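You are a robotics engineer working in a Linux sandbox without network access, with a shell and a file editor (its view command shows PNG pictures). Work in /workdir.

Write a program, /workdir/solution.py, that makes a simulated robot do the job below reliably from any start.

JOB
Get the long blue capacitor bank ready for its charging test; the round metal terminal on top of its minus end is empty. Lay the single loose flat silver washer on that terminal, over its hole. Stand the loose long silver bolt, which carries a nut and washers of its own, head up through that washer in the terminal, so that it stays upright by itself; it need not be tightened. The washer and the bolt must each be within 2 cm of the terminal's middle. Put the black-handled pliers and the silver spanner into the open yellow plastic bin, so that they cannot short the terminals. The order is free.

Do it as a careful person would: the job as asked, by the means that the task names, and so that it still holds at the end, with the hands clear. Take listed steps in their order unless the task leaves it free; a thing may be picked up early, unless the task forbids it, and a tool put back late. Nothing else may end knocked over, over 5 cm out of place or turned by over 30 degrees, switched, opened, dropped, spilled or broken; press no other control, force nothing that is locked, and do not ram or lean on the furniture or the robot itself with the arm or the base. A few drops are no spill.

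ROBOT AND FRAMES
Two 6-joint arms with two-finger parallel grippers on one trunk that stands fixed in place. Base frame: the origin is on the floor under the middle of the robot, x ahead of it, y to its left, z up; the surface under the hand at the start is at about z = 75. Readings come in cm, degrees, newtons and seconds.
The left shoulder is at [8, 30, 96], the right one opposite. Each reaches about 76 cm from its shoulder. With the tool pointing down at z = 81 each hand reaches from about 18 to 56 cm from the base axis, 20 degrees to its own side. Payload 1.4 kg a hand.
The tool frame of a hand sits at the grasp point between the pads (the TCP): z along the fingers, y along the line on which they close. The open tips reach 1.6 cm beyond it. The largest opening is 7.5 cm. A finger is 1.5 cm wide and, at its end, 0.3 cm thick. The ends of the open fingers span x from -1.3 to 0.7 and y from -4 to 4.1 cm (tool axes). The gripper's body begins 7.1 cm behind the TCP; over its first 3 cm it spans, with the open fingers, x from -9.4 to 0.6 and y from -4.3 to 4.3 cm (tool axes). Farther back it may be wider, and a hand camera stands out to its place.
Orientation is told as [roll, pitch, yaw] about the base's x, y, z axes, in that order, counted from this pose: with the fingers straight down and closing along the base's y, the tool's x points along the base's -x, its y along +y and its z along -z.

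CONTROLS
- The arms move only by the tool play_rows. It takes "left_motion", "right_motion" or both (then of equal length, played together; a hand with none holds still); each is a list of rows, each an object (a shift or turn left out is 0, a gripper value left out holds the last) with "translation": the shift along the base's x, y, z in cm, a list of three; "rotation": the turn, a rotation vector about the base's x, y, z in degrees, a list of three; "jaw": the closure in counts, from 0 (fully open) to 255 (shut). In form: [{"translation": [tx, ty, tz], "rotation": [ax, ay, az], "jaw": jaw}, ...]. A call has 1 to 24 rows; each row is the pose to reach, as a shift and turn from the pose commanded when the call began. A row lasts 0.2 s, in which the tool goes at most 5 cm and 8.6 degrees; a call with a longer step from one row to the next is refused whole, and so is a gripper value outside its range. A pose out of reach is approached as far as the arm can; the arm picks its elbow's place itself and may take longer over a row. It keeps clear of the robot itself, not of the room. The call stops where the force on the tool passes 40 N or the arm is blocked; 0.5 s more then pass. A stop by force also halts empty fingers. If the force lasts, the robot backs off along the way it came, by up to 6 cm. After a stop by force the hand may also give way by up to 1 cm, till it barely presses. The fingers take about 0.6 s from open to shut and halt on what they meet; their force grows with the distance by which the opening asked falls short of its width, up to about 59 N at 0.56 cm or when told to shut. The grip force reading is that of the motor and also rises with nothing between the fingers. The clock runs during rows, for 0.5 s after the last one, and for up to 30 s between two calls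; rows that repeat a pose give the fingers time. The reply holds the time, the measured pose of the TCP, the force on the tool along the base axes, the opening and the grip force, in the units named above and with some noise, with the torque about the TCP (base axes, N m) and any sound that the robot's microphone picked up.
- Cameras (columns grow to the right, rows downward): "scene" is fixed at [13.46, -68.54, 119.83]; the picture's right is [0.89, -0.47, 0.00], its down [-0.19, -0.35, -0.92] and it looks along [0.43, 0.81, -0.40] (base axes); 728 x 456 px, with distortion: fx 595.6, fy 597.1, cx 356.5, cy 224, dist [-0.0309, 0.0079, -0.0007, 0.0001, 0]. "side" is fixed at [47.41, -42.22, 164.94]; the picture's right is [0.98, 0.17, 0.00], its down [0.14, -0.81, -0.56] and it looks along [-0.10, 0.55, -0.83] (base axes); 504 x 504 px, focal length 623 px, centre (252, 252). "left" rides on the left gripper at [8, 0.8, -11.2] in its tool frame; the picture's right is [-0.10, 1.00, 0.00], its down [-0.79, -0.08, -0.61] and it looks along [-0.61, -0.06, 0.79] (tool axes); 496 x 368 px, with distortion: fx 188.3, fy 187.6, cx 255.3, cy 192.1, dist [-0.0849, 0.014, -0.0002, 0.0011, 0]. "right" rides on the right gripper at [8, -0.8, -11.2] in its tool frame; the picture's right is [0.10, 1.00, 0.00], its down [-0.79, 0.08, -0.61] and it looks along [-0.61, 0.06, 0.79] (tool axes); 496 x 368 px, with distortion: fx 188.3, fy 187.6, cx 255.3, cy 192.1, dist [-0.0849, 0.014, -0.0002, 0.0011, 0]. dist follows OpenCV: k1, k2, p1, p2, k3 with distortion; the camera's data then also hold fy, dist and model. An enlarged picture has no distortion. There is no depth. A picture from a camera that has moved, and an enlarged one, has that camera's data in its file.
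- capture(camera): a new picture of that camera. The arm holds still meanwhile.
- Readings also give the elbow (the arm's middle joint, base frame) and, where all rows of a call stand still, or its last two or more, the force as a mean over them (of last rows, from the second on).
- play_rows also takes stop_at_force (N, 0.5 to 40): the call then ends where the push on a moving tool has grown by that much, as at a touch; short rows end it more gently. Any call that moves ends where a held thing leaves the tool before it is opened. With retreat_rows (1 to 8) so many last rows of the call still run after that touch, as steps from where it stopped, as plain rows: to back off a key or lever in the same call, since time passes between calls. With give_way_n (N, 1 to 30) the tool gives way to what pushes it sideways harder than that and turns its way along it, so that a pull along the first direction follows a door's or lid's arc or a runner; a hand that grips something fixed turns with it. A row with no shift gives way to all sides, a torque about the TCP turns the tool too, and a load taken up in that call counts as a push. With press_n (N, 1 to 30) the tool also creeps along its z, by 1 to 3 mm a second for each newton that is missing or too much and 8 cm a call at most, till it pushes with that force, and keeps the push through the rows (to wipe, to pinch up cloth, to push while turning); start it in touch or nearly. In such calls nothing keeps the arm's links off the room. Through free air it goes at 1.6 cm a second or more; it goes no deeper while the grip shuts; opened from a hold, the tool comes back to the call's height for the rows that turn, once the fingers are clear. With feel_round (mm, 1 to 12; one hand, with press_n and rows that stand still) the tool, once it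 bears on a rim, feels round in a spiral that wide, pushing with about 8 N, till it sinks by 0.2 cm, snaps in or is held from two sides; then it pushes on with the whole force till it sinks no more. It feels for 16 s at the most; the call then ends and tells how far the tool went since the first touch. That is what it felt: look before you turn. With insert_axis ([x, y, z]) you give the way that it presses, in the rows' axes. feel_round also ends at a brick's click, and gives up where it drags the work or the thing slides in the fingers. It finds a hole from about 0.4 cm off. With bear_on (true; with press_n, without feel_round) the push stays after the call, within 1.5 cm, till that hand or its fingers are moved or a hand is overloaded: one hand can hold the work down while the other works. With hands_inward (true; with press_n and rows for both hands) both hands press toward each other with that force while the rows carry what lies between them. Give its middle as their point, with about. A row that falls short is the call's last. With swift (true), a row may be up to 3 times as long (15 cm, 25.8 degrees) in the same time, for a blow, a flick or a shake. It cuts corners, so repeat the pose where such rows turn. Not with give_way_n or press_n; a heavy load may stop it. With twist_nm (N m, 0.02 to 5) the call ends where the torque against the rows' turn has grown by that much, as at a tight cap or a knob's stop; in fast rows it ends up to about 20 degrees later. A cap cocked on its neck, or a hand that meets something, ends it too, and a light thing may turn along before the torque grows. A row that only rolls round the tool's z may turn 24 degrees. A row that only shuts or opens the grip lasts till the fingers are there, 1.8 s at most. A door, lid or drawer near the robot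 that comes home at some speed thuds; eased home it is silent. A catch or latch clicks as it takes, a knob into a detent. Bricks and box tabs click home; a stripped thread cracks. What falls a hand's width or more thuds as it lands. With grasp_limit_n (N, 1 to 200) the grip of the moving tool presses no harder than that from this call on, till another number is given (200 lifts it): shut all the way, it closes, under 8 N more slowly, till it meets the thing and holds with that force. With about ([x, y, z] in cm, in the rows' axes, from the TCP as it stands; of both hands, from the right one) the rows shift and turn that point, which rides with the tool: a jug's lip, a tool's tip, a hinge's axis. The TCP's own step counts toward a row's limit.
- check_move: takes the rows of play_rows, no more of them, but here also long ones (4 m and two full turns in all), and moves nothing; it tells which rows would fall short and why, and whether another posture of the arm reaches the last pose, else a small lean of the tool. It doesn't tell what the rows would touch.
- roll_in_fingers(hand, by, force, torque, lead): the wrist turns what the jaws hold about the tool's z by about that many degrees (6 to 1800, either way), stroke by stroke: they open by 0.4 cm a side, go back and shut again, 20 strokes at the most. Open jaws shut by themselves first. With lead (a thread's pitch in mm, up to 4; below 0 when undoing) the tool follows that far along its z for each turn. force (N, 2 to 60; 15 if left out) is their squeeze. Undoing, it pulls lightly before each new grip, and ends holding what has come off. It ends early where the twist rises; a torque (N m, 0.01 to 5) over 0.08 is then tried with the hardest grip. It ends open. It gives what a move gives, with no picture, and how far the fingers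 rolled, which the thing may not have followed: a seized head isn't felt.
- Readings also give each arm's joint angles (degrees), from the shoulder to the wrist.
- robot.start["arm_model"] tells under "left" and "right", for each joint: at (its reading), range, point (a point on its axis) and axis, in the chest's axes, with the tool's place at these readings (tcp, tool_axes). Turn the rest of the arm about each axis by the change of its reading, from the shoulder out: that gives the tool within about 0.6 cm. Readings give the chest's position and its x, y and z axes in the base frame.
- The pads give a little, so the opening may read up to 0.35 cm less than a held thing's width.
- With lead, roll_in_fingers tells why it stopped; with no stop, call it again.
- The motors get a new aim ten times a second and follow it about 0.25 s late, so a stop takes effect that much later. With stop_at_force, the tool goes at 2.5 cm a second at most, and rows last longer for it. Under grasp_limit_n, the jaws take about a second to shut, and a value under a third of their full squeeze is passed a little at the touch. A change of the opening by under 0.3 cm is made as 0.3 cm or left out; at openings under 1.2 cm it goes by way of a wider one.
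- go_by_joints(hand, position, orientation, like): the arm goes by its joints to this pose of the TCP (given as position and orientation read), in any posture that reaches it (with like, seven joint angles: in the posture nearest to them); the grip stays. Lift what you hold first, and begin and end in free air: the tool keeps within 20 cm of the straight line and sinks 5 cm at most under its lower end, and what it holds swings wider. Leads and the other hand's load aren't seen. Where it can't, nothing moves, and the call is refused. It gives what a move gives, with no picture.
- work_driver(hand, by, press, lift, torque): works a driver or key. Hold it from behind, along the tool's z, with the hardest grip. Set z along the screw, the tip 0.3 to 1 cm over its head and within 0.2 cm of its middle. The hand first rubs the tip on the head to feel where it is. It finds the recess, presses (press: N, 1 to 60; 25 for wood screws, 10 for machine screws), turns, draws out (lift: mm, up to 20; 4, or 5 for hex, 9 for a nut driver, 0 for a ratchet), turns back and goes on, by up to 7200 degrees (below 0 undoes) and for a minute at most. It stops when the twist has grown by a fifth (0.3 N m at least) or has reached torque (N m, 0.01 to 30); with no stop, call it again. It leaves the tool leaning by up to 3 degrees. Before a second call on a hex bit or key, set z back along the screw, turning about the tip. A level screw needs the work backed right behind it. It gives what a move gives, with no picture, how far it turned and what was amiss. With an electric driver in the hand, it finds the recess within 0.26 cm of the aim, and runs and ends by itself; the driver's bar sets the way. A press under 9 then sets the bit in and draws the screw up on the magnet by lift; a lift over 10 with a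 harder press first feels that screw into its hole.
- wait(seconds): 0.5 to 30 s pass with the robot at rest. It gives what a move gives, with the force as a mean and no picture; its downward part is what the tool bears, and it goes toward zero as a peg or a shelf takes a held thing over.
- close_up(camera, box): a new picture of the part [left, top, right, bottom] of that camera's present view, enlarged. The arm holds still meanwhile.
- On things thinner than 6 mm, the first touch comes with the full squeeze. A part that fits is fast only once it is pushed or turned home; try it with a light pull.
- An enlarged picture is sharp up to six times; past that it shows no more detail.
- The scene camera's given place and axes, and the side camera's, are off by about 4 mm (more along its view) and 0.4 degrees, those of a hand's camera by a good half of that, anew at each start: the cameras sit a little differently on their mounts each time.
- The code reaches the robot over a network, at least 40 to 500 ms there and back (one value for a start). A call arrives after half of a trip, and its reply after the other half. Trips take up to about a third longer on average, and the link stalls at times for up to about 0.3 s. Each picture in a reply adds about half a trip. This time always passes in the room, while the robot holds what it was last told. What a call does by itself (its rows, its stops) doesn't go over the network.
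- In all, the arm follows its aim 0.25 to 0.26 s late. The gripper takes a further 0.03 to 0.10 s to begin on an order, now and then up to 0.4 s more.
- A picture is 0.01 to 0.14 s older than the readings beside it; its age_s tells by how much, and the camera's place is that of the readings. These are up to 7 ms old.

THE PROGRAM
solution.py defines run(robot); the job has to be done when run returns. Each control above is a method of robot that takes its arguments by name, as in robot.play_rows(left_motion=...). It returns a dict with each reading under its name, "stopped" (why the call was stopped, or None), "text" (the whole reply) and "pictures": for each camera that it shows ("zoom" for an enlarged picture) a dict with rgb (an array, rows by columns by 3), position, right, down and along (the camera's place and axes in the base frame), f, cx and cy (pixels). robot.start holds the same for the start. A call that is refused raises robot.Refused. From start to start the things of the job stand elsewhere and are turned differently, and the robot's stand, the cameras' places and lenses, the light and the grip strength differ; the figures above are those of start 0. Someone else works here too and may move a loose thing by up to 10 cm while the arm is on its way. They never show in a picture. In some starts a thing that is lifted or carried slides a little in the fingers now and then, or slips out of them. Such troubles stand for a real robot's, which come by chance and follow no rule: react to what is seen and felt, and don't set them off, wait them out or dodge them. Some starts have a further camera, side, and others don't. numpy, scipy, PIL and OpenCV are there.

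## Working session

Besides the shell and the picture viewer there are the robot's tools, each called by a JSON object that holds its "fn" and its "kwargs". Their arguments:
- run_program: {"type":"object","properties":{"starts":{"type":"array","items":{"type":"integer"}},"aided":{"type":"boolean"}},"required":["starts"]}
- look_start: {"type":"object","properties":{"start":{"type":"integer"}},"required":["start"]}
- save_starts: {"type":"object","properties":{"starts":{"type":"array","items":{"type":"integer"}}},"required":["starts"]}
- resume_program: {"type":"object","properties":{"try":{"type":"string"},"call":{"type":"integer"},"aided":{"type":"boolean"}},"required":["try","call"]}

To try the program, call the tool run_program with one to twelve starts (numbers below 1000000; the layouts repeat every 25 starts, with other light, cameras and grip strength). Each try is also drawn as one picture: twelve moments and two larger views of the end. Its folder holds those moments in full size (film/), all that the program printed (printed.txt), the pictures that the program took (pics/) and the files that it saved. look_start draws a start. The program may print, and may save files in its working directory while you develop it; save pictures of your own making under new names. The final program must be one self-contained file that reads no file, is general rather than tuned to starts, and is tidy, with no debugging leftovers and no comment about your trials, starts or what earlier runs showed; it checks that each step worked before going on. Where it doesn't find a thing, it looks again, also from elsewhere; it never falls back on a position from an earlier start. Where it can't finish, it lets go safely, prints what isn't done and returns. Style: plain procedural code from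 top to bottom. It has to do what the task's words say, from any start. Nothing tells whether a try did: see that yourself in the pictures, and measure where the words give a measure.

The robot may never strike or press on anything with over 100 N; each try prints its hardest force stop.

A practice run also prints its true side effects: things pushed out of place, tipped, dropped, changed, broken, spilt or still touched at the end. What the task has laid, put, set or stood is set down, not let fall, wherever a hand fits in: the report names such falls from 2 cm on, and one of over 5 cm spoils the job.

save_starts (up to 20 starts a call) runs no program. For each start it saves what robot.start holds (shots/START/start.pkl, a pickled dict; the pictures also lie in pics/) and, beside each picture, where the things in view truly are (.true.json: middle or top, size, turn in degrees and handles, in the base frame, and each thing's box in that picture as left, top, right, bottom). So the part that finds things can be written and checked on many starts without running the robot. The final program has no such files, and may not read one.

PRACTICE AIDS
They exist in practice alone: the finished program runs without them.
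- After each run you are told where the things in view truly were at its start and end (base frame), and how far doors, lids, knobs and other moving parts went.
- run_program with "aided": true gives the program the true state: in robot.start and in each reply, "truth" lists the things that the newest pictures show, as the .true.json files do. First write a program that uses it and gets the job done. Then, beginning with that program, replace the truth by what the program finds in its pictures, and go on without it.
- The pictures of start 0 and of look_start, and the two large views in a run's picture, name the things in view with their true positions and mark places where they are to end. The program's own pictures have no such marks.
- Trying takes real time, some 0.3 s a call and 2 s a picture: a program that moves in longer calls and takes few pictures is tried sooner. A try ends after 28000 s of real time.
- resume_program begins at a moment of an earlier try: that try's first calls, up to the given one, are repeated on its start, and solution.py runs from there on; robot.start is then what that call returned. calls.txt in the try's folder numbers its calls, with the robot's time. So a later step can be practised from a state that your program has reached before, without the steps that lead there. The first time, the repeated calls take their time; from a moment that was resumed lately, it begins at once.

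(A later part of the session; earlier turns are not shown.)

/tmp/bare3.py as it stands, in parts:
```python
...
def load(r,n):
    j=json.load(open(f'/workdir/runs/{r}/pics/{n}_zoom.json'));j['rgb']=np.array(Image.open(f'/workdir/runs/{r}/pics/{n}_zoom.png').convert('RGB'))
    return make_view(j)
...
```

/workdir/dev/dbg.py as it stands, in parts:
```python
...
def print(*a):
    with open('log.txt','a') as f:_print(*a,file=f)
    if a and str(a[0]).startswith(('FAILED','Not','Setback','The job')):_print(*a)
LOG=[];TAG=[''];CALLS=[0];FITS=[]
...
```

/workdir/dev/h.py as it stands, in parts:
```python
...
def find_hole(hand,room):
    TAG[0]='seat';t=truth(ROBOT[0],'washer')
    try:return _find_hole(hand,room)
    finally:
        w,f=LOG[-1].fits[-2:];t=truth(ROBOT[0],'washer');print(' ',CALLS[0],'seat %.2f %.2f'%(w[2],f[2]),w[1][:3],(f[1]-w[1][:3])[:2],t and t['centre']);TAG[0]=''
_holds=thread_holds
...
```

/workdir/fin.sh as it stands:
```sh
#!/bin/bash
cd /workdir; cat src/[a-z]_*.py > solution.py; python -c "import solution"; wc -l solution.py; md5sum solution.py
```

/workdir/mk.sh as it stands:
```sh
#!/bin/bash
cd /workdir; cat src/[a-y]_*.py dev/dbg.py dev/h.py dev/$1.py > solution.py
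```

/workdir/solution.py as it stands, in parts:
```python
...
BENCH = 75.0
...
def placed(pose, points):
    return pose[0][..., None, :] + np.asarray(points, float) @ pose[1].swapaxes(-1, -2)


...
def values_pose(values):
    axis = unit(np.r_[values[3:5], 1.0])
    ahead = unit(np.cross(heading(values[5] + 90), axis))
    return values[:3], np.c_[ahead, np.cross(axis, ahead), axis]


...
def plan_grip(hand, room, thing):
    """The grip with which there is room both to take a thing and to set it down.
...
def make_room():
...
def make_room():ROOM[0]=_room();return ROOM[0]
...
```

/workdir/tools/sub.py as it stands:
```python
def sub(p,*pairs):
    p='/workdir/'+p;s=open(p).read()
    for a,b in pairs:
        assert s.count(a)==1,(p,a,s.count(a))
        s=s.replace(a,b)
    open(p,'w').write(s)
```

```bash
cd /workdir && python - <<'EOF'
exec(open('/workdir/tools/sub.py').read())
sub('dev/h.py',("w,f=LOG[-1].fits[-2:];","w,f=LOG[-1].fits[0],LOG[-1].fits[-1];"))
EOF
cat > /tmp/seats.py <<'EOF'
import sys,pickle,glob,json
sys.path.insert(0,'/workdir')
from final_v2 import *
np.set_printoptions(precision=2,suppress=True,linewidth=200)
for r in sys.argv[1:]:
    d=pickle.load(open(f'/workdir/runs/{r}/log.pkl','rb'))
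    print('==',r)
    for i,v in enumerate(d['views']):
        if not v.fits: continue
        names=[f[0] for f in v.fits]
        t=[x for x in (v.truth or []) if x['name']=='washer']
        if 'hole_outline' in names:
            w,h=v.fits[0],v.fits[-1]
            print(i,v.call,'open %.1f'%v.opening,'washer %.2f'%w[2],w[1][:3],'hole %.2f'%h[2],h[1],'way',(h[1]-w[1][:3])[:2],t and t[0]['centre'])
        elif names[0]=='terminal_outline':
            print(i,v.call,'terminal %.2f'%v.fits[0][2],v.fits[0][1][:3])
EOF
python /tmp/seats.py 072_start103 072_start107 072_start108 072_start215
```

```text
== 072_start103
26 83 terminal 0.69 [50.93 18.29 89.39]
52 221 terminal 0.64 [51.6  18.17 89.49]
53 231 open 2.2 washer 0.53 [50.88 18.53 89.41] hole 0.34 [50.94 18.47 89.16] way [ 0.06 -0.06] [50.8, 18.4, 89.4]
54 235 open 3.9 washer 0.50 [50.9  18.38 89.42] hole 0.30 [50.91 18.33 89.17] way [ 0.01 -0.04] [50.8, 18.4, 89.4]
62 279 open 1.6 washer 0.54 [51.39 18.23 89.73] hole 0.33 [51.45 18.18 89.48] way [ 0.05 -0.05] [50.8, 18.4, 89.4]
65 299 open 1.6 washer 0.56 [51.36 18.26 89.66] hole 0.33 [51.43 18.2  89.41] way [ 0.07 -0.06] [50.8, 18.4, 89.4]
68 319 open 1.6 washer 0.45 [51.77 18.54 88.85] hole 0.35 [52.04 18.4  88.6 ] way [ 0.27 -0.14] [50.5, 18.5, 89.4]
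71 340 open 1.6 washer 0.54 [51.22 18.43 89.74] hole 0.70 [51.6  18.17 89.49] way [ 0.38 -0.26] [50.5, 18.6, 89.4]
109 493 terminal 0.59 [51.16 18.31 89.44]
110 503 open 2.2 washer 0.48 [51.19 18.29 89.31] hole 0.36 [50.95 18.37 89.1 ] way [-0.24  0.08] [50.7, 18.4, 89.5]
111 513 open 2.2 washer 0.63 [50.79 18.37 89.26] hole 0.45 [50.74 18.41 89.13] way [-0.06  0.03] [50.9, 18.4, 89.6]
112 523 open 2.2 washer 0.52 [51.02 18.31 89.23] hole 0.29 [50.95 18.4  89.06] way [-0.07  0.1 ] [50.5, 18.4, 89.5]
113 533 open 2.2 washer 0.59 [50.95 18.38 89.34] hole 0.46 [50.97 18.36 89.09] way [ 0.02 -0.03] [50.8, 18.4, 89.5]
114 538 open 3.9 washer 0.51 [50.82 18.46 89.53] hole 0.25 [50.9  18.42 89.28] way [ 0.08 -0.05] [50.8, 18.4, 89.4]
122 579 open 1.6 washer 0.53 [51.07 18.34 89.69] hole 0.29 [51.16 18.31 89.44] way [ 0.09 -0.03] [50.8, 18.4, 89.4]
== 072_start107
26 84 terminal 0.64 [45.92  8.37 89.24]
52 226 terminal 0.69 [46.07  8.44 89.1 ]
53 233 open 2.2 washer 0.55 [46.2   8.42 89.38] hole 0.51 [46.18  8.51 89.13] way [-0.02  0.09] [46.1, 8.2, 89.4]
54 238 open 3.9 washer 0.47 [46.2   8.29 89.35] hole 0.80 [46.    8.42 89.1 ] way [-0.2   0.14] [46.1, 8.2, 89.4]
62 285 open 7.5 washer 0.69 [46.27  8.29 89.35] hole 0.84 [46.07  8.44 89.1 ] way [-0.2   0.14] [46.1, 8.2, 89.4]
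77 383 terminal 0.67 [46.06  8.4  89.28]
78 391 open 2.3 washer 0.52 [45.67  8.76 89.44] hole 0.21 [45.75  8.75 89.37] way [ 0.07 -0.01] [46.0, 8.1, 89.6]
79 401 open 2.3 washer 0.51 [45.97  8.66 89.42] hole 0.66 [45.96  8.54 89.19] way [-0.01 -0.12] [45.5, 8.6, 89.4]
80 412 open 2.3 washer 0.47 [45.93  8.51 89.44] hole 0.47 [45.97  8.54 89.17] way [0.04 0.03] [45.8, 8.4, 89.4]
81 418 open 2.3 washer 0.49 [45.95  8.51 89.37] hole 0.35 [45.97  8.44 89.12] way [ 0.03 -0.07] [45.8, 8.4, 89.4]
82 422 open 3.9 washer 0.49 [45.9   8.48 89.49] hole 0.37 [45.92  8.43 89.24] way [ 0.02 -0.05] [45.8, 8.4, 89.4]
90 466 open 7.5 washer 0.70 [46.    8.46 89.38] hole 0.51 [46.03  8.4  89.13] way [ 0.03 -0.06] [45.8, 8.4, 89.4]
98 503 open 1.6 washer 0.55 [46.04  8.44 89.53] hole 0.40 [46.06  8.4  89.28] way [ 0.02 -0.04] [45.8, 8.4, 89.4]
== 072_start108
26 86 terminal 0.63 [45.81 13.28 89.32]
53 220 terminal 0.66 [45.91 13.26 89.29]
54 226 open 2.2 washer 0.60 [45.96 13.54 89.49] hole 0.39 [46.03 13.46 89.19] way [ 0.07 -0.08] [46.0, 13.3, 89.4]
55 234 open 2.2 washer 0.53 [46.01 13.47 89.49] hole 0.51 [46.04 13.41 89.22] way [ 0.03 -0.06] [45.8, 13.5, 89.4]
56 242 open 2.2 washer 0.55 [45.97 13.39 89.46] hole 0.37 [46.01 13.31 89.21] way [ 0.04 -0.08] [45.8, 13.4, 89.4]
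57 246 open 3.9 washer 0.56 [45.9  13.4  89.56] hole 0.34 [45.93 13.32 89.31] way [ 0.03 -0.08] [45.8, 13.4, 89.4]
65 291 open 1.6 washer 0.60 [45.89 13.35 89.54] hole 0.39 [45.91 13.26 89.29] way [ 0.02 -0.08] [45.8, 13.4, 89.4]
== 072_start215
26 85 terminal 0.64 [45.79 13.41 89.39]
53 226 terminal 0.68 [45.94 13.4  89.28]
54 237 open 2.2 washer 0.51 [46.08 13.46 89.37] hole 0.48 [46.04 13.48 89.09] way [-0.03  0.03] [45.7, 13.4, 89.4]
55 244 open 2.2 washer 0.62 [46.14 13.46 89.3 ] hole 0.52 [46.07 13.44 89.05] way [-0.07 -0.02] [45.9, 13.4, 89.4]
56 248 open 3.9 washer 0.59 [45.9  13.43 89.52] hole 0.35 [45.8  13.44 89.27] way [-0.1   0.01] [45.9, 13.4, 89.4]
64 291 open 1.6 washer 0.53 [45.98 13.4  89.53] hole 0.38 [45.94 13.4  89.28] way [-0.04  0.  ] [45.9, 13.4, 89.4]
```

```bash
cd /workdir && ./fin.sh && cat > /tmp/feas.py <<'EOF'
import sys,pickle
sys.path.insert(0,'/workdir')
from solution import *
np.set_printoptions(precision=1,suppress=True,linewidth=200)
hands,st,_=pickle.load(open(sys.argv[1],'rb'))
room=make_room()
for k,(v,g) in st['things'].items():getattr(room,k).values=None if v is None else np.r_[v,0][:7]
w=room.washer;T=room.terminal.values[:3]
print('terminal',T,'bank',room.bank.values)
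B=values_pose(room.bank.values)
us=[-10,-6,-3,0,2,3.2,4.5,6]       # along the bank from the terminal (outward +)
vs=[-8,-6.5,-5.5,-4.4,-2,0,2,4.4,5.5,6.5,8]
for top in (38,52):
    w.grips[2]=(10,top,10,15)
    print('max pitch',top);print('      '+' '.join('%6.1f'%v for v in vs))
    for u in us:
        row=[]
        for v in vs:
            if np.hypot(max(u+1.2,0),v)<4.35: row.append('     #');continue
            p=placed(B,[[16.8+u,v,0]])[0]
            w.values=np.r_[p[:2],BENCH+.25,0,0,0,0]
            s='     -'
            for h in hands:
                try:
                    g,_=plan_grip(h,room,w);z=(values_pose(w.values)[1]@g[1])[:,2]
                    s='%5.0f%s'%(np.degrees(np.arccos(-z[2])),h.name[0]);break
                except NoWay:pass
            row.append(s)
        print('%5.1f '%u+' '.join(row),flush=True)
EOF
python /tmp/feas.py runs/072_start108/pliers.pkl
```

```text
1522 solution.py
f99e4cb4ebb90b62ae6420464d47ef28  solution.py
terminal [45.8 13.3 89.3] bank [ 43.5  29.9  75.    0.    0.  278.    0. ]
max pitch 38
        -8.0   -6.5   -5.5   -4.4   -2.0    0.0    2.0    4.4    5.5    6.5    8.0
-10.0      -      -      -      -      #      #      #      -      -      -    17l
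 -6.0    10l      -      -      -      #      #      #      -      -      -    17l
 -3.0    15l      -      -      -      #      #      #      -      -      -    11l
  0.0    11l    38l      -      -      #      #      #      -      -      -    10l
  2.0    11l    38l      -      -      #      #      #      -      -    10l    11l
  3.2    17l    38l    38l      -      -      -      -      -    10l    10l    13l
  4.5    15l    10l    10l    10l      -      -      -    10l    10l    10l    15l
  6.0    15l    10l    10l    10l    10l      -    10l    10l    10l    13l    16l
max pitch 52
        -8.0   -6.5   -5.5   -4.4   -2.0    0.0    2.0    4.4    5.5    6.5    8.0
-10.0      -    50l      -      -      #      #      #      -      -      -    10l
 -6.0    49r    52l      -      -      #      #      #      -      -      -    10l
 -3.0    15l    49l    52l    52l      #      #      #      -      -      -    15l
  0.0    11l    42l    46l    51l      #      #      #      -      -      -    10l
  2.0    12l    41l    45l    50l      #      #      #      -      -    10l    11l
  3.2    14l    40l    44l    47l    51l      -      -      -    10l    10l    14l
  4.5    15l    37l    10l    43l    49l    52r      -    10l    10l    10l    15l
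  6.0    15l    10l    10l    10l    10l    50l    10l    10l    10l    15l    17l
```

{"fn": "run_program", "kwargs": {"starts": [225,226,228,230,231,232], "aided": false}}

```text
start 225: the program ran to its end; ended at 740 s after 430 calls; force stops 0; side effects: none; picture: runs/073_start225/film.png
truly, at the start (base frame, cm): washer middle [53.0, 10.0, 75.1], turned -90.0 degrees; supercapacitor bank middle [43.5, 34.9, 82.1], turned -82.0 degrees; minus terminal bolt middle [34.0, 25.0, 78.4], turned -90.0 degrees; pliers middle [38.8, 10.1, 75.6], turned 81.0 degrees; parts bin middle [53.9, -8.2, 81.2], turned 91.0 degrees; spanner middle [36.0, -9.0, 75.4], turned -90.0 degrees; minus terminal nut middle [34.0, 25.0, 76.5], turned to 90.0 degrees (shut 0.0, open 12470.0); minus terminal washer middle [34.0, 25.0, 75.8], slid to -0.02 (shut 0.0, open 4.3); marker pen middle [47.0, -34.0, 75.9], turned 7.0 degrees; pen middle [45.0, -41.0, 75.5], turned -6.0 degrees; glass fuse middle [57.0, -23.5, 75.3], turned -65.0 degrees; plus terminal washer middle [41.3, 50.6, 89.4], slid to -0.0 (shut 0.0, open 2.7); plus spring washer middle [41.3, 50.6, 89.6], slid to 0.03 (shut 0.0, open 2.8); plus terminal nut middle [41.3, 50.6, 90.0], turned to 90.0 degrees (shut 0.0, open 7862.0); plus terminal bolt middle [41.3, 50.6, 91.1], turned -82.0 degrees; pliers handle middle [36.7, 10.3, 75.6], turned to 5.0 degrees (shut 0.0, open 34.0)
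truly, at the end (base frame, cm): washer middle [45.7, 18.3, 89.4], turned -95.0 degrees; supercapacitor bank middle [43.4, 34.9, 82.1], turned -82.0 degrees; minus terminal bolt middle [45.8, 18.3, 92.5], turned 115.0 degrees; pliers middle [53.4, -10.4, 76.0], turned 2.0 degrees; parts bin middle [53.9, -8.2, 81.2], turned 91.0 degrees; spanner middle [53.9, -5.8, 75.8], turned 179.0 degrees; plus terminal bolt middle [41.3, 50.6, 91.1], turned -82.0 degrees; minus terminal nut middle [45.8, 18.3, 90.6], turned to 90.0 degrees (shut 0.0, open 12470.0); minus spring washer middle [45.8, 18.3, 90.2], slid to 0.03 (shut 0.0, open 4.4); plus terminal nut middle [41.3, 50.6, 90.0], turned to 90.0 degrees (shut 0.0, open 7862.0); minus terminal washer middle [45.8, 18.3, 89.9], slid to -0.02 (shut 0.0, open 4.3); plus terminal washer middle [41.3, 50.6, 89.4], slid to -0.0 (shut 0.0, open 2.7); pen middle [45.0, -41.0, 75.5], turned -6.0 degrees; marker pen middle [47.0, -34.0, 75.9], turned 7.0 degrees; adapter minus wire middle [53.0, 36.6, 75.2]; adapter plus wire middle [51.4, 44.0, 75.4]
truly, parts that move: minus terminal nut turns from 0 (shut) to 12470 (open) degrees: 90 at the start, 90 to 90 on the way, 90 at the end; minus terminal washer slides from 0 (shut) to 43 (open) mm: -0.2 at the start, -0.2 to -0.2 on the way, -0.2 at the end; plus terminal washer slides from 0 (shut) to 27 (open) mm: -0 at the start, -0 to -0 on the way, -0 at the end; plus spring washer slides from 0 (shut) to 28 (open) mm: 0.3 at the start, 0.3 to 0.3 on the way, 0.3 at the end; plus terminal nut turns from 0 (shut) to 7862 (open) degrees: 90 at the start, 90 to 90 on the way, 90 at the end; pliers handle turns from 0 (shut) to 34 (open) degrees: 5 at the start, -0 to 5 on the way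, -0 at the end; black alligator clip lever turns from 0 (shut) to 38 (open) degrees: -0 at the start, -0 to -0 on the way, -0 at the end; multimeter range dial turns from 0 (shut) to 180 (open) degrees: 54 at the start, 54 to 54 on the way, 54 at the end
Setback with the spanner: stopped in row 8 (right hand): the held thing left the tool; the commanded pose is now the measured one.
The job is done.

start 226: the program ran to its end; ended at 839 s after 488 calls; force stops 0; side effects: none; picture: runs/073_start226/film.png
truly, at the start (base frame, cm): washer middle [48.0, 5.0, 75.1], turned -90.0 degrees; supercapacitor bank middle [38.5, 29.9, 82.1], turned -82.0 degrees; minus terminal bolt middle [29.0, 20.0, 78.4], turned -90.0 degrees; pliers middle [33.8, 5.1, 75.6], turned 81.0 degrees; parts bin middle [48.0, -17.0, 81.2], turned -90.0 degrees; spanner middle [28.6, -18.1, 75.4], turned 84.0 degrees; marker pen middle [42.0, -39.0, 75.9], turned 7.0 degrees; minus terminal nut middle [29.0, 20.0, 76.5], turned to 90.0 degrees (shut 0.0, open 12470.0); minus terminal washer middle [29.0, 20.0, 75.8], slid to -0.02 (shut 0.0, open 4.3); plus terminal washer middle [36.3, 45.6, 89.4], slid to -0.0 (shut 0.0, open 2.7); plus spring washer middle [36.3, 45.6, 89.6], slid to 0.03 (shut 0.0, open 2.8); plus terminal nut middle [36.3, 45.6, 90.0], turned to 90.0 degrees (shut 0.0, open 7862.0); plus terminal bolt middle [36.3, 45.6, 91.1], turned -82.0 degrees; glass fuse middle [52.0, -28.5, 75.3], turned -65.0 degrees; pen middle [40.0, -46.0, 75.5], turned -6.0 degrees; ceramic fuse middle [56.0, -29.7, 75.3], turned -105.0 degrees
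truly, at the end (base frame, cm): washer middle [41.0, 13.3, 89.4], turned -102.0 degrees; supercapacitor bank middle [38.5, 29.9, 82.1], turned -82.0 degrees; minus terminal bolt middle [40.9, 13.3, 92.5], turned 98.0 degrees; pliers middle [47.8, -16.9, 76.5], turned -1.0 degrees; parts bin middle [48.3, -16.6, 81.2], turned -92.0 degrees; spanner middle [46.9, -18.8, 75.8], turned -9.0 degrees; plus terminal bolt middle [36.3, 45.6, 91.1], turned -82.0 degrees; plus terminal nut middle [36.3, 45.6, 90.0], turned to 90.0 degrees (shut 0.0, open 7862.0); plus terminal washer middle [36.3, 45.6, 89.4], slid to -0.0 (shut 0.0, open 2.7); minus terminal nut middle [40.9, 13.3, 90.6], turned to 90.0 degrees (shut 0.0, open 12470.0); minus spring washer middle [40.9, 13.3, 90.1], slid to 0.03 (shut 0.0, open 4.4); minus terminal washer middle [40.9, 13.3, 89.9], slid to -0.02 (shut 0.0, open 4.3); marker pen middle [42.0, -39.0, 75.9], turned 7.0 degrees; pen middle [40.0, -46.0, 75.5], turned -6.0 degrees; adapter plus wire middle [46.4, 39.0, 75.4]; adapter minus wire middle [48.0, 31.6, 75.2]
truly, parts that move: minus terminal nut turns from 0 (shut) to 12470 (open) degrees: 90 at the start, 90 to 90 on the way, 90 at the end; minus terminal washer slides from 0 (shut) to 43 (open) mm: -0.2 at the start, -0.2 to -0.2 on the way, -0.2 at the end; plus terminal washer slides from 0 (shut) to 27 (open) mm: -0 at the start, -0 to -0 on the way, -0 at the end; plus spring washer slides from 0 (shut) to 28 (open) mm: 0.3 at the start, 0.3 to 0.3 on the way, 0.3 at the end; plus terminal nut turns from 0 (shut) to 7862 (open) degrees: 90 at the start, 90 to 90 on the way, 90 at the end; pliers handle turns from 0 (shut) to 34 (open) degrees: 5 at the start, -0 to 5 on the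 way, 0.1 at the end; black alligator clip lever turns from 0 (shut) to 38 (open) degrees: -0 at the start, -0 to -0 on the way, -0 at the end; multimeter range dial turns from 0 (shut) to 180 (open) degrees: 54 at the start, 54 to 54 on the way, 54 at the end
Setback with the spanner: the spanner cannot be seen in the expected place.
The job is done.

start 228: the program ran to its end; ended at 667 s after 403 calls; force stops 0; side effects: none; picture: runs/073_start228/film.png
truly, at the start (base frame, cm): washer middle [58.0, 10.0, 75.1], turned -90.0 degrees; supercapacitor bank middle [48.5, 34.9, 82.1], turned -82.0 degrees; minus terminal bolt middle [39.0, 25.0, 78.4], turned -90.0 degrees; pliers middle [43.8, 10.1, 75.6], turned 81.0 degrees; parts bin middle [58.0, -12.0, 81.2], turned -90.0 degrees; spanner middle [38.2, -10.0, 75.4], turned 83.0 degrees; minus terminal nut middle [39.0, 25.0, 76.5], turned to 90.0 degrees (shut 0.0, open 12470.0); minus terminal washer middle [39.0, 25.0, 75.8], slid to -0.02 (shut 0.0, open 4.3); marker pen middle [52.0, -34.0, 75.9], turned 7.0 degrees; pen middle [50.0, -41.0, 75.5], turned -6.0 degrees; plus terminal washer middle [46.3, 50.6, 89.4], slid to -0.0 (shut 0.0, open 2.7); plus spring washer middle [46.3, 50.6, 89.6], slid to 0.03 (shut 0.0, open 2.8); plus terminal nut middle [46.3, 50.6, 90.0], turned to 90.0 degrees (shut 0.0, open 7862.0); plus terminal bolt middle [46.3, 50.6, 91.1], turned -82.0 degrees; adapter minus wire middle [58.0, 36.6, 75.2]; pliers handle middle [41.7, 10.3, 75.6], turned to 5.0 degrees (shut 0.0, open 34.0)
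truly, at the end (base frame, cm): washer middle [50.8, 18.3, 89.4], turned -90.0 degrees; supercapacitor bank middle [48.5, 34.9, 82.1], turned -82.0 degrees; minus terminal bolt middle [50.8, 18.3, 92.5], turned 30.0 degrees; pliers middle [57.7, -12.0, 76.5], turned 3.0 degrees; parts bin middle [58.0, -12.0, 81.2], turned -90.0 degrees; spanner middle [57.8, -14.4, 75.8], turned -6.0 degrees; plus terminal bolt middle [46.3, 50.6, 91.1], turned -82.0 degrees; plus terminal nut middle [46.3, 50.6, 90.0], turned to 90.0 degrees (shut 0.0, open 7862.0); minus terminal nut middle [50.8, 18.3, 90.6], turned to 90.0 degrees (shut 0.0, open 12470.0); plus spring washer middle [46.3, 50.6, 89.6], slid to 0.03 (shut 0.0, open 2.8); minus spring washer middle [50.8, 18.3, 90.1], slid to 0.03 (shut 0.0, open 4.4); plus terminal washer middle [46.3, 50.6, 89.4], slid to -0.0 (shut 0.0, open 2.7); minus terminal washer middle [50.8, 18.3, 89.9], slid to -0.02 (shut 0.0, open 4.3); pen middle [50.0, -41.0, 75.5], turned -6.0 degrees; marker pen middle [52.0, -34.0, 75.9], turned 7.0 degrees; adapter minus wire middle [58.0, 36.6, 75.2]
truly, parts that move: minus terminal nut turns from 0 (shut) to 12470 (open) degrees: 90 at the start, 90 to 90 on the way, 90 at the end; minus terminal washer slides from 0 (shut) to 43 (open) mm: -0.2 at the start, -0.2 to -0.2 on the way, -0.2 at the end; plus terminal washer slides from 0 (shut) to 27 (open) mm: -0 at the start, -0 to -0 on the way, -0 at the end; plus spring washer slides from 0 (shut) to 28 (open) mm: 0.3 at the start, 0.3 to 0.3 on the way, 0.3 at the end; plus terminal nut turns from 0 (shut) to 7862 (open) degrees: 90 at the start, 90 to 90 on the way, 90 at the end; pliers handle turns from 0 (shut) to 34 (open) degrees: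 5 at the start, -0 to 5 on the way, 0 at the end; black alligator clip lever turns from 0 (shut) to 38 (open) degrees: -0 at the start, -0 to -0 on the way, -0 at the end; minus spring washer slides from 0 (shut) to 44 (open) mm: 0.3 at the start, 0.3 to 0.3 on the way, 0.3 at the end
The job is done.

start 230: the program ran to its end; ended at 584 s after 351 calls; force stops 0; side effects: none; picture: runs/073_start230/film.png
truly, at the start (base frame, cm): washer middle [48.0, 10.0, 75.1], turned -90.0 degrees; supercapacitor bank middle [38.5, 34.9, 82.1], turned -82.0 degrees; minus terminal bolt middle [29.0, 25.0, 78.4], turned -90.0 degrees; pliers middle [33.8, 10.1, 75.6], turned 81.0 degrees; parts bin middle [48.0, -12.0, 81.2], turned -90.0 degrees; spanner middle [30.0, -14.0, 75.4], turned -85.0 degrees; minus terminal nut middle [29.0, 25.0, 76.5], turned to 90.0 degrees (shut 0.0, open 12470.0); marker pen middle [42.0, -34.0, 75.9], turned 7.0 degrees; minus terminal washer middle [29.0, 25.0, 75.8], slid to -0.02 (shut 0.0, open 4.3); pen middle [40.0, -41.0, 75.5], turned -6.0 degrees; glass fuse middle [52.0, -23.5, 75.3], turned -65.0 degrees; plus terminal washer middle [36.3, 50.6, 89.4], slid to -0.0 (shut 0.0, open 2.7); plus spring washer middle [36.3, 50.6, 89.6], slid to 0.03 (shut 0.0, open 2.8); plus terminal nut middle [36.3, 50.6, 90.0], turned to 90.0 degrees (shut 0.0, open 7862.0); ceramic fuse middle [56.0, -24.7, 75.3], turned -105.0 degrees; plus terminal bolt middle [36.3, 50.6, 91.1], turned -82.0 degrees
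truly, at the end (base frame, cm): washer middle [40.8, 18.4, 89.4], turned -101.0 degrees; supercapacitor bank middle [38.4, 34.9, 82.1], turned -82.0 degrees; minus terminal bolt middle [40.8, 18.3, 92.5], turned 109.0 degrees; pliers middle [48.0, -12.3, 76.4], turned 4.0 degrees; parts bin middle [48.0, -12.0, 81.2], turned -90.0 degrees; spanner middle [47.8, -13.7, 75.8], turned 179.0 degrees; minus terminal nut middle [40.8, 18.3, 90.6], turned to 90.0 degrees (shut 0.0, open 12470.0); minus spring washer middle [40.8, 18.3, 90.1], slid to 0.03 (shut 0.0, open 4.4); minus terminal washer middle [40.8, 18.3, 89.9], slid to -0.02 (shut 0.0, open 4.3); plus terminal bolt middle [36.3, 50.6, 91.1], turned -82.0 degrees; plus terminal nut middle [36.3, 50.6, 90.0], turned to 90.0 degrees (shut 0.0, open 7862.0); plus terminal washer middle [36.3, 50.6, 89.4], slid to -0.0 (shut 0.0, open 2.7); marker pen middle [42.0, -34.0, 75.9], turned 7.0 degrees; pen middle [40.0, -41.0, 75.5], turned -6.0 degrees; adapter minus wire middle [48.0, 36.6, 75.2]; adapter plus wire middle [46.4, 44.0, 75.4]
truly, parts that move: minus terminal nut turns from 0 (shut) to 12470 (open) degrees: 90 at the start, 90 to 90 on the way, 90 at the end; minus terminal washer slides from 0 (shut) to 43 (open) mm: -0.2 at the start, -0.2 to -0.2 on the way, -0.2 at the end; plus terminal washer slides from 0 (shut) to 27 (open) mm: -0 at the start, -0 to -0 on the way, -0 at the end; plus spring washer slides from 0 (shut) to 28 (open) mm: 0.3 at the start, 0.3 to 0.3 on the way, 0.3 at the end; plus terminal nut turns from 0 (shut) to 7862 (open) degrees: 90 at the start, 90 to 90 on the way, 90 at the end; pliers handle turns from 0 (shut) to 34 (open) degrees: 5 at the start, -0 to 5 on the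 way, -0 at the end; black alligator clip lever turns from 0 (shut) to 38 (open) degrees: -0 at the start, -0 to -0 on the way, -0 at the end; multimeter range dial turns from 0 (shut) to 180 (open) degrees: 54 at the start, 54 to 54 on the way, 54 at the end
The job is done.

start 231: the program ran to its end; ended at 622 s after 370 calls; force stops 0; side effects: none; picture: runs/073_start231/film.png
truly, at the start (base frame, cm): washer middle [48.0, 0.0, 75.1], turned -90.0 degrees; supercapacitor bank middle [38.5, 24.9, 82.1], turned -82.0 degrees; minus terminal bolt middle [29.0, 15.0, 78.4], turned -90.0 degrees; pliers middle [33.8, 0.1, 75.6], turned 81.0 degrees; parts bin middle [51.8, -19.4, 81.2], turned 81.0 degrees; spanner middle [30.0, -29.9, 75.4], turned -75.0 degrees; plus terminal washer middle [36.3, 40.6, 89.4], slid to -0.0 (shut 0.0, open 2.7); plus terminal nut middle [36.3, 40.6, 90.0], turned to 90.0 degrees (shut 0.0, open 7862.0); plus terminal bolt middle [36.3, 40.6, 91.1], turned -82.0 degrees; glass fuse middle [52.0, -33.5, 75.3], turned -65.0 degrees; marker pen middle [42.0, -44.0, 75.9], turned 7.0 degrees; minus terminal nut middle [29.0, 15.0, 76.5], turned to 90.0 degrees (shut 0.0, open 12470.0); minus terminal washer middle [29.0, 15.0, 75.8], slid to -0.02 (shut 0.0, open 4.3); adapter plus wire middle [46.4, 34.0, 75.4]; ceramic fuse middle [56.0, -34.7, 75.3], turned -105.0 degrees; adapter minus wire middle [48.0, 26.6, 75.2]
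truly, at the end (base frame, cm): washer middle [40.9, 8.3, 89.4], turned -109.0 degrees; supercapacitor bank middle [38.5, 24.9, 82.1], turned -82.0 degrees; minus terminal bolt middle [40.8, 8.3, 92.5], turned 94.0 degrees; pliers middle [51.6, -21.1, 76.3], turned -7.0 degrees; parts bin middle [51.8, -19.4, 81.2], turned 81.0 degrees; spanner middle [52.8, -17.3, 75.8], turned -17.0 degrees; plus terminal bolt middle [36.3, 40.6, 91.1], turned -82.0 degrees; plus terminal nut middle [36.3, 40.6, 90.0], turned to 90.0 degrees (shut 0.0, open 7862.0); plus terminal washer middle [36.3, 40.6, 89.4], slid to -0.0 (shut 0.0, open 2.7); minus terminal nut middle [40.8, 8.3, 90.6], turned to 90.0 degrees (shut 0.0, open 12470.0); minus spring washer middle [40.8, 8.3, 90.1], slid to 0.03 (shut 0.0, open 4.4); minus terminal washer middle [40.8, 8.3, 89.9], slid to -0.02 (shut 0.0, open 4.3); marker pen middle [42.0, -44.0, 75.9], turned 7.0 degrees; adapter plus wire middle [46.4, 34.0, 75.4]; adapter plus wire middle [45.5, 42.3, 75.5]; red tape flag middle [46.9, 39.6, 75.2], turned -90.0 degrees
truly, parts that move: plus terminal washer slides from 0 (shut) to 27 (open) mm: -0 at the start, -0 to -0 on the way, -0 at the end; plus terminal nut turns from 0 (shut) to 7862 (open) degrees: 90 at the start, 90 to 90 on the way, 90 at the end; minus terminal nut turns from 0 (shut) to 12470 (open) degrees: 90 at the start, 90 to 90 on the way, 90 at the end; minus terminal washer slides from 0 (shut) to 43 (open) mm: -0.2 at the start, -0.2 to -0.2 on the way, -0.2 at the end; black alligator clip lever turns from 0 (shut) to 38 (open) degrees: -0 at the start, -0 to -0 on the way, -0 at the end; pliers handle turns from 0 (shut) to 34 (open) degrees: 5 at the start, -0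 to 5 on the way, 0 at the end; plus spring washer slides from 0 (shut) to 28 (open) mm: 0.3 at the start, 0.3 to 0.3 on the way, 0.3 at the end; multimeter range dial turns from 0 (shut) to 180 (open) degrees: 54 at the start, 54 to 54 on the way, 54 at the end
The job is done.

start 232: the program ran to its end; ended at 825 s after 540 calls; force stops 0; side effects: none; picture: runs/073_start232/film.png
truly, at the start (base frame, cm): washer middle [53.0, 0.0, 75.1], turned -90.0 degrees; supercapacitor bank middle [43.5, 24.9, 82.1], turned -82.0 degrees; minus terminal bolt middle [34.0, 15.0, 78.4], turned -90.0 degrees; pliers middle [38.8, 0.1, 75.6], turned 81.0 degrees; parts bin middle [56.2, -19.5, 81.2], turned -90.0 degrees; spanner middle [37.9, -20.6, 75.4], turned -88.0 degrees; plus terminal washer middle [41.3, 40.6, 89.4], slid to -0.0 (shut 0.0, open 2.7); plus terminal nut middle [41.3, 40.6, 90.0], turned to 90.0 degrees (shut 0.0, open 7862.0); plus terminal bolt middle [41.3, 40.6, 91.1], turned -82.0 degrees; minus terminal nut middle [34.0, 15.0, 76.5], turned to 90.0 degrees (shut 0.0, open 12470.0); minus terminal washer middle [34.0, 15.0, 75.8], slid to -0.02 (shut 0.0, open 4.3); marker pen middle [47.0, -44.0, 75.9], turned 7.0 degrees; glass fuse middle [57.0, -33.5, 75.3], turned -65.0 degrees; pen middle [45.0, -51.0, 75.5], turned -6.0 degrees; adapter plus wire middle [51.4, 34.0, 75.4]; ceramic fuse middle [61.0, -34.7, 75.3], turned -105.0 degrees
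truly, at the end (base frame, cm): washer middle [45.9, 8.3, 89.4], turned -99.0 degrees; supercapacitor bank middle [43.5, 24.9, 82.1], turned -82.0 degrees; minus terminal bolt middle [45.9, 8.3, 92.5], turned 93.0 degrees; pliers middle [56.0, -19.6, 76.3], turned 3.0 degrees; parts bin middle [56.2, -19.5, 81.2], turned -90.0 degrees; spanner middle [56.2, -22.1, 75.8], turned 175.0 degrees; plus terminal bolt middle [41.3, 40.6, 91.1], turned -82.0 degrees; plus terminal nut middle [41.3, 40.6, 90.0], turned to 90.0 degrees (shut 0.0, open 7862.0); plus terminal washer middle [41.3, 40.6, 89.4], slid to -0.0 (shut 0.0, open 2.7); minus terminal nut middle [45.9, 8.3, 90.6], turned to 90.0 degrees (shut 0.0, open 12470.0); minus spring washer middle [45.9, 8.3, 90.1], slid to 0.03 (shut 0.0, open 4.4); minus terminal washer middle [45.9, 8.3, 89.9], slid to -0.02 (shut 0.0, open 4.3); marker pen middle [47.0, -44.0, 75.9], turned 7.0 degrees; adapter plus wire middle [51.4, 34.0, 75.4]; fan rotor middle [34.6, 62.8, 85.8], turned to -0.0 degrees (shut 0.0, open 360.0); adapter plus wire middle [50.5, 42.3, 75.5]
truly, parts that move: plus terminal washer slides from 0 (shut) to 27 (open) mm: -0 at the start, -0 to -0 on the way, -0 at the end; plus terminal nut turns from 0 (shut) to 7862 (open) degrees: 90 at the start, 90 to 90 on the way, 90 at the end; minus terminal nut turns from 0 (shut) to 12470 (open) degrees: 90 at the start, 90 to 90 on the way, 90 at the end; minus terminal washer slides from 0 (shut) to 43 (open) mm: -0.2 at the start, -0.2 to -0.2 on the way, -0.2 at the end; black alligator clip lever turns from 0 (shut) to 38 (open) degrees: -0 at the start, -0 to -0 on the way, -0 at the end; fan rotor turns from 0 (shut) to 360 (open) degrees: -0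 at the start, -0 to -0 on the way, -0 at the end; pliers handle turns from 0 (shut) to 34 (open) degrees: 5 at the start, -0 to 5 on the way, 0.3 at the end; plus spring washer slides from 0 (shut) to 28 (open) mm: 0.3 at the start, 0.3 to 0.3 on the way, 0.3 at the end
Setback with the washer: the washer is not over the hole.
The job is done.
```

```bash
cd /workdir && md5sum solution.py && cp solution.py final_v3.py
```

```text
f99e4cb4ebb90b62ae6420464d47ef28  solution.py
```

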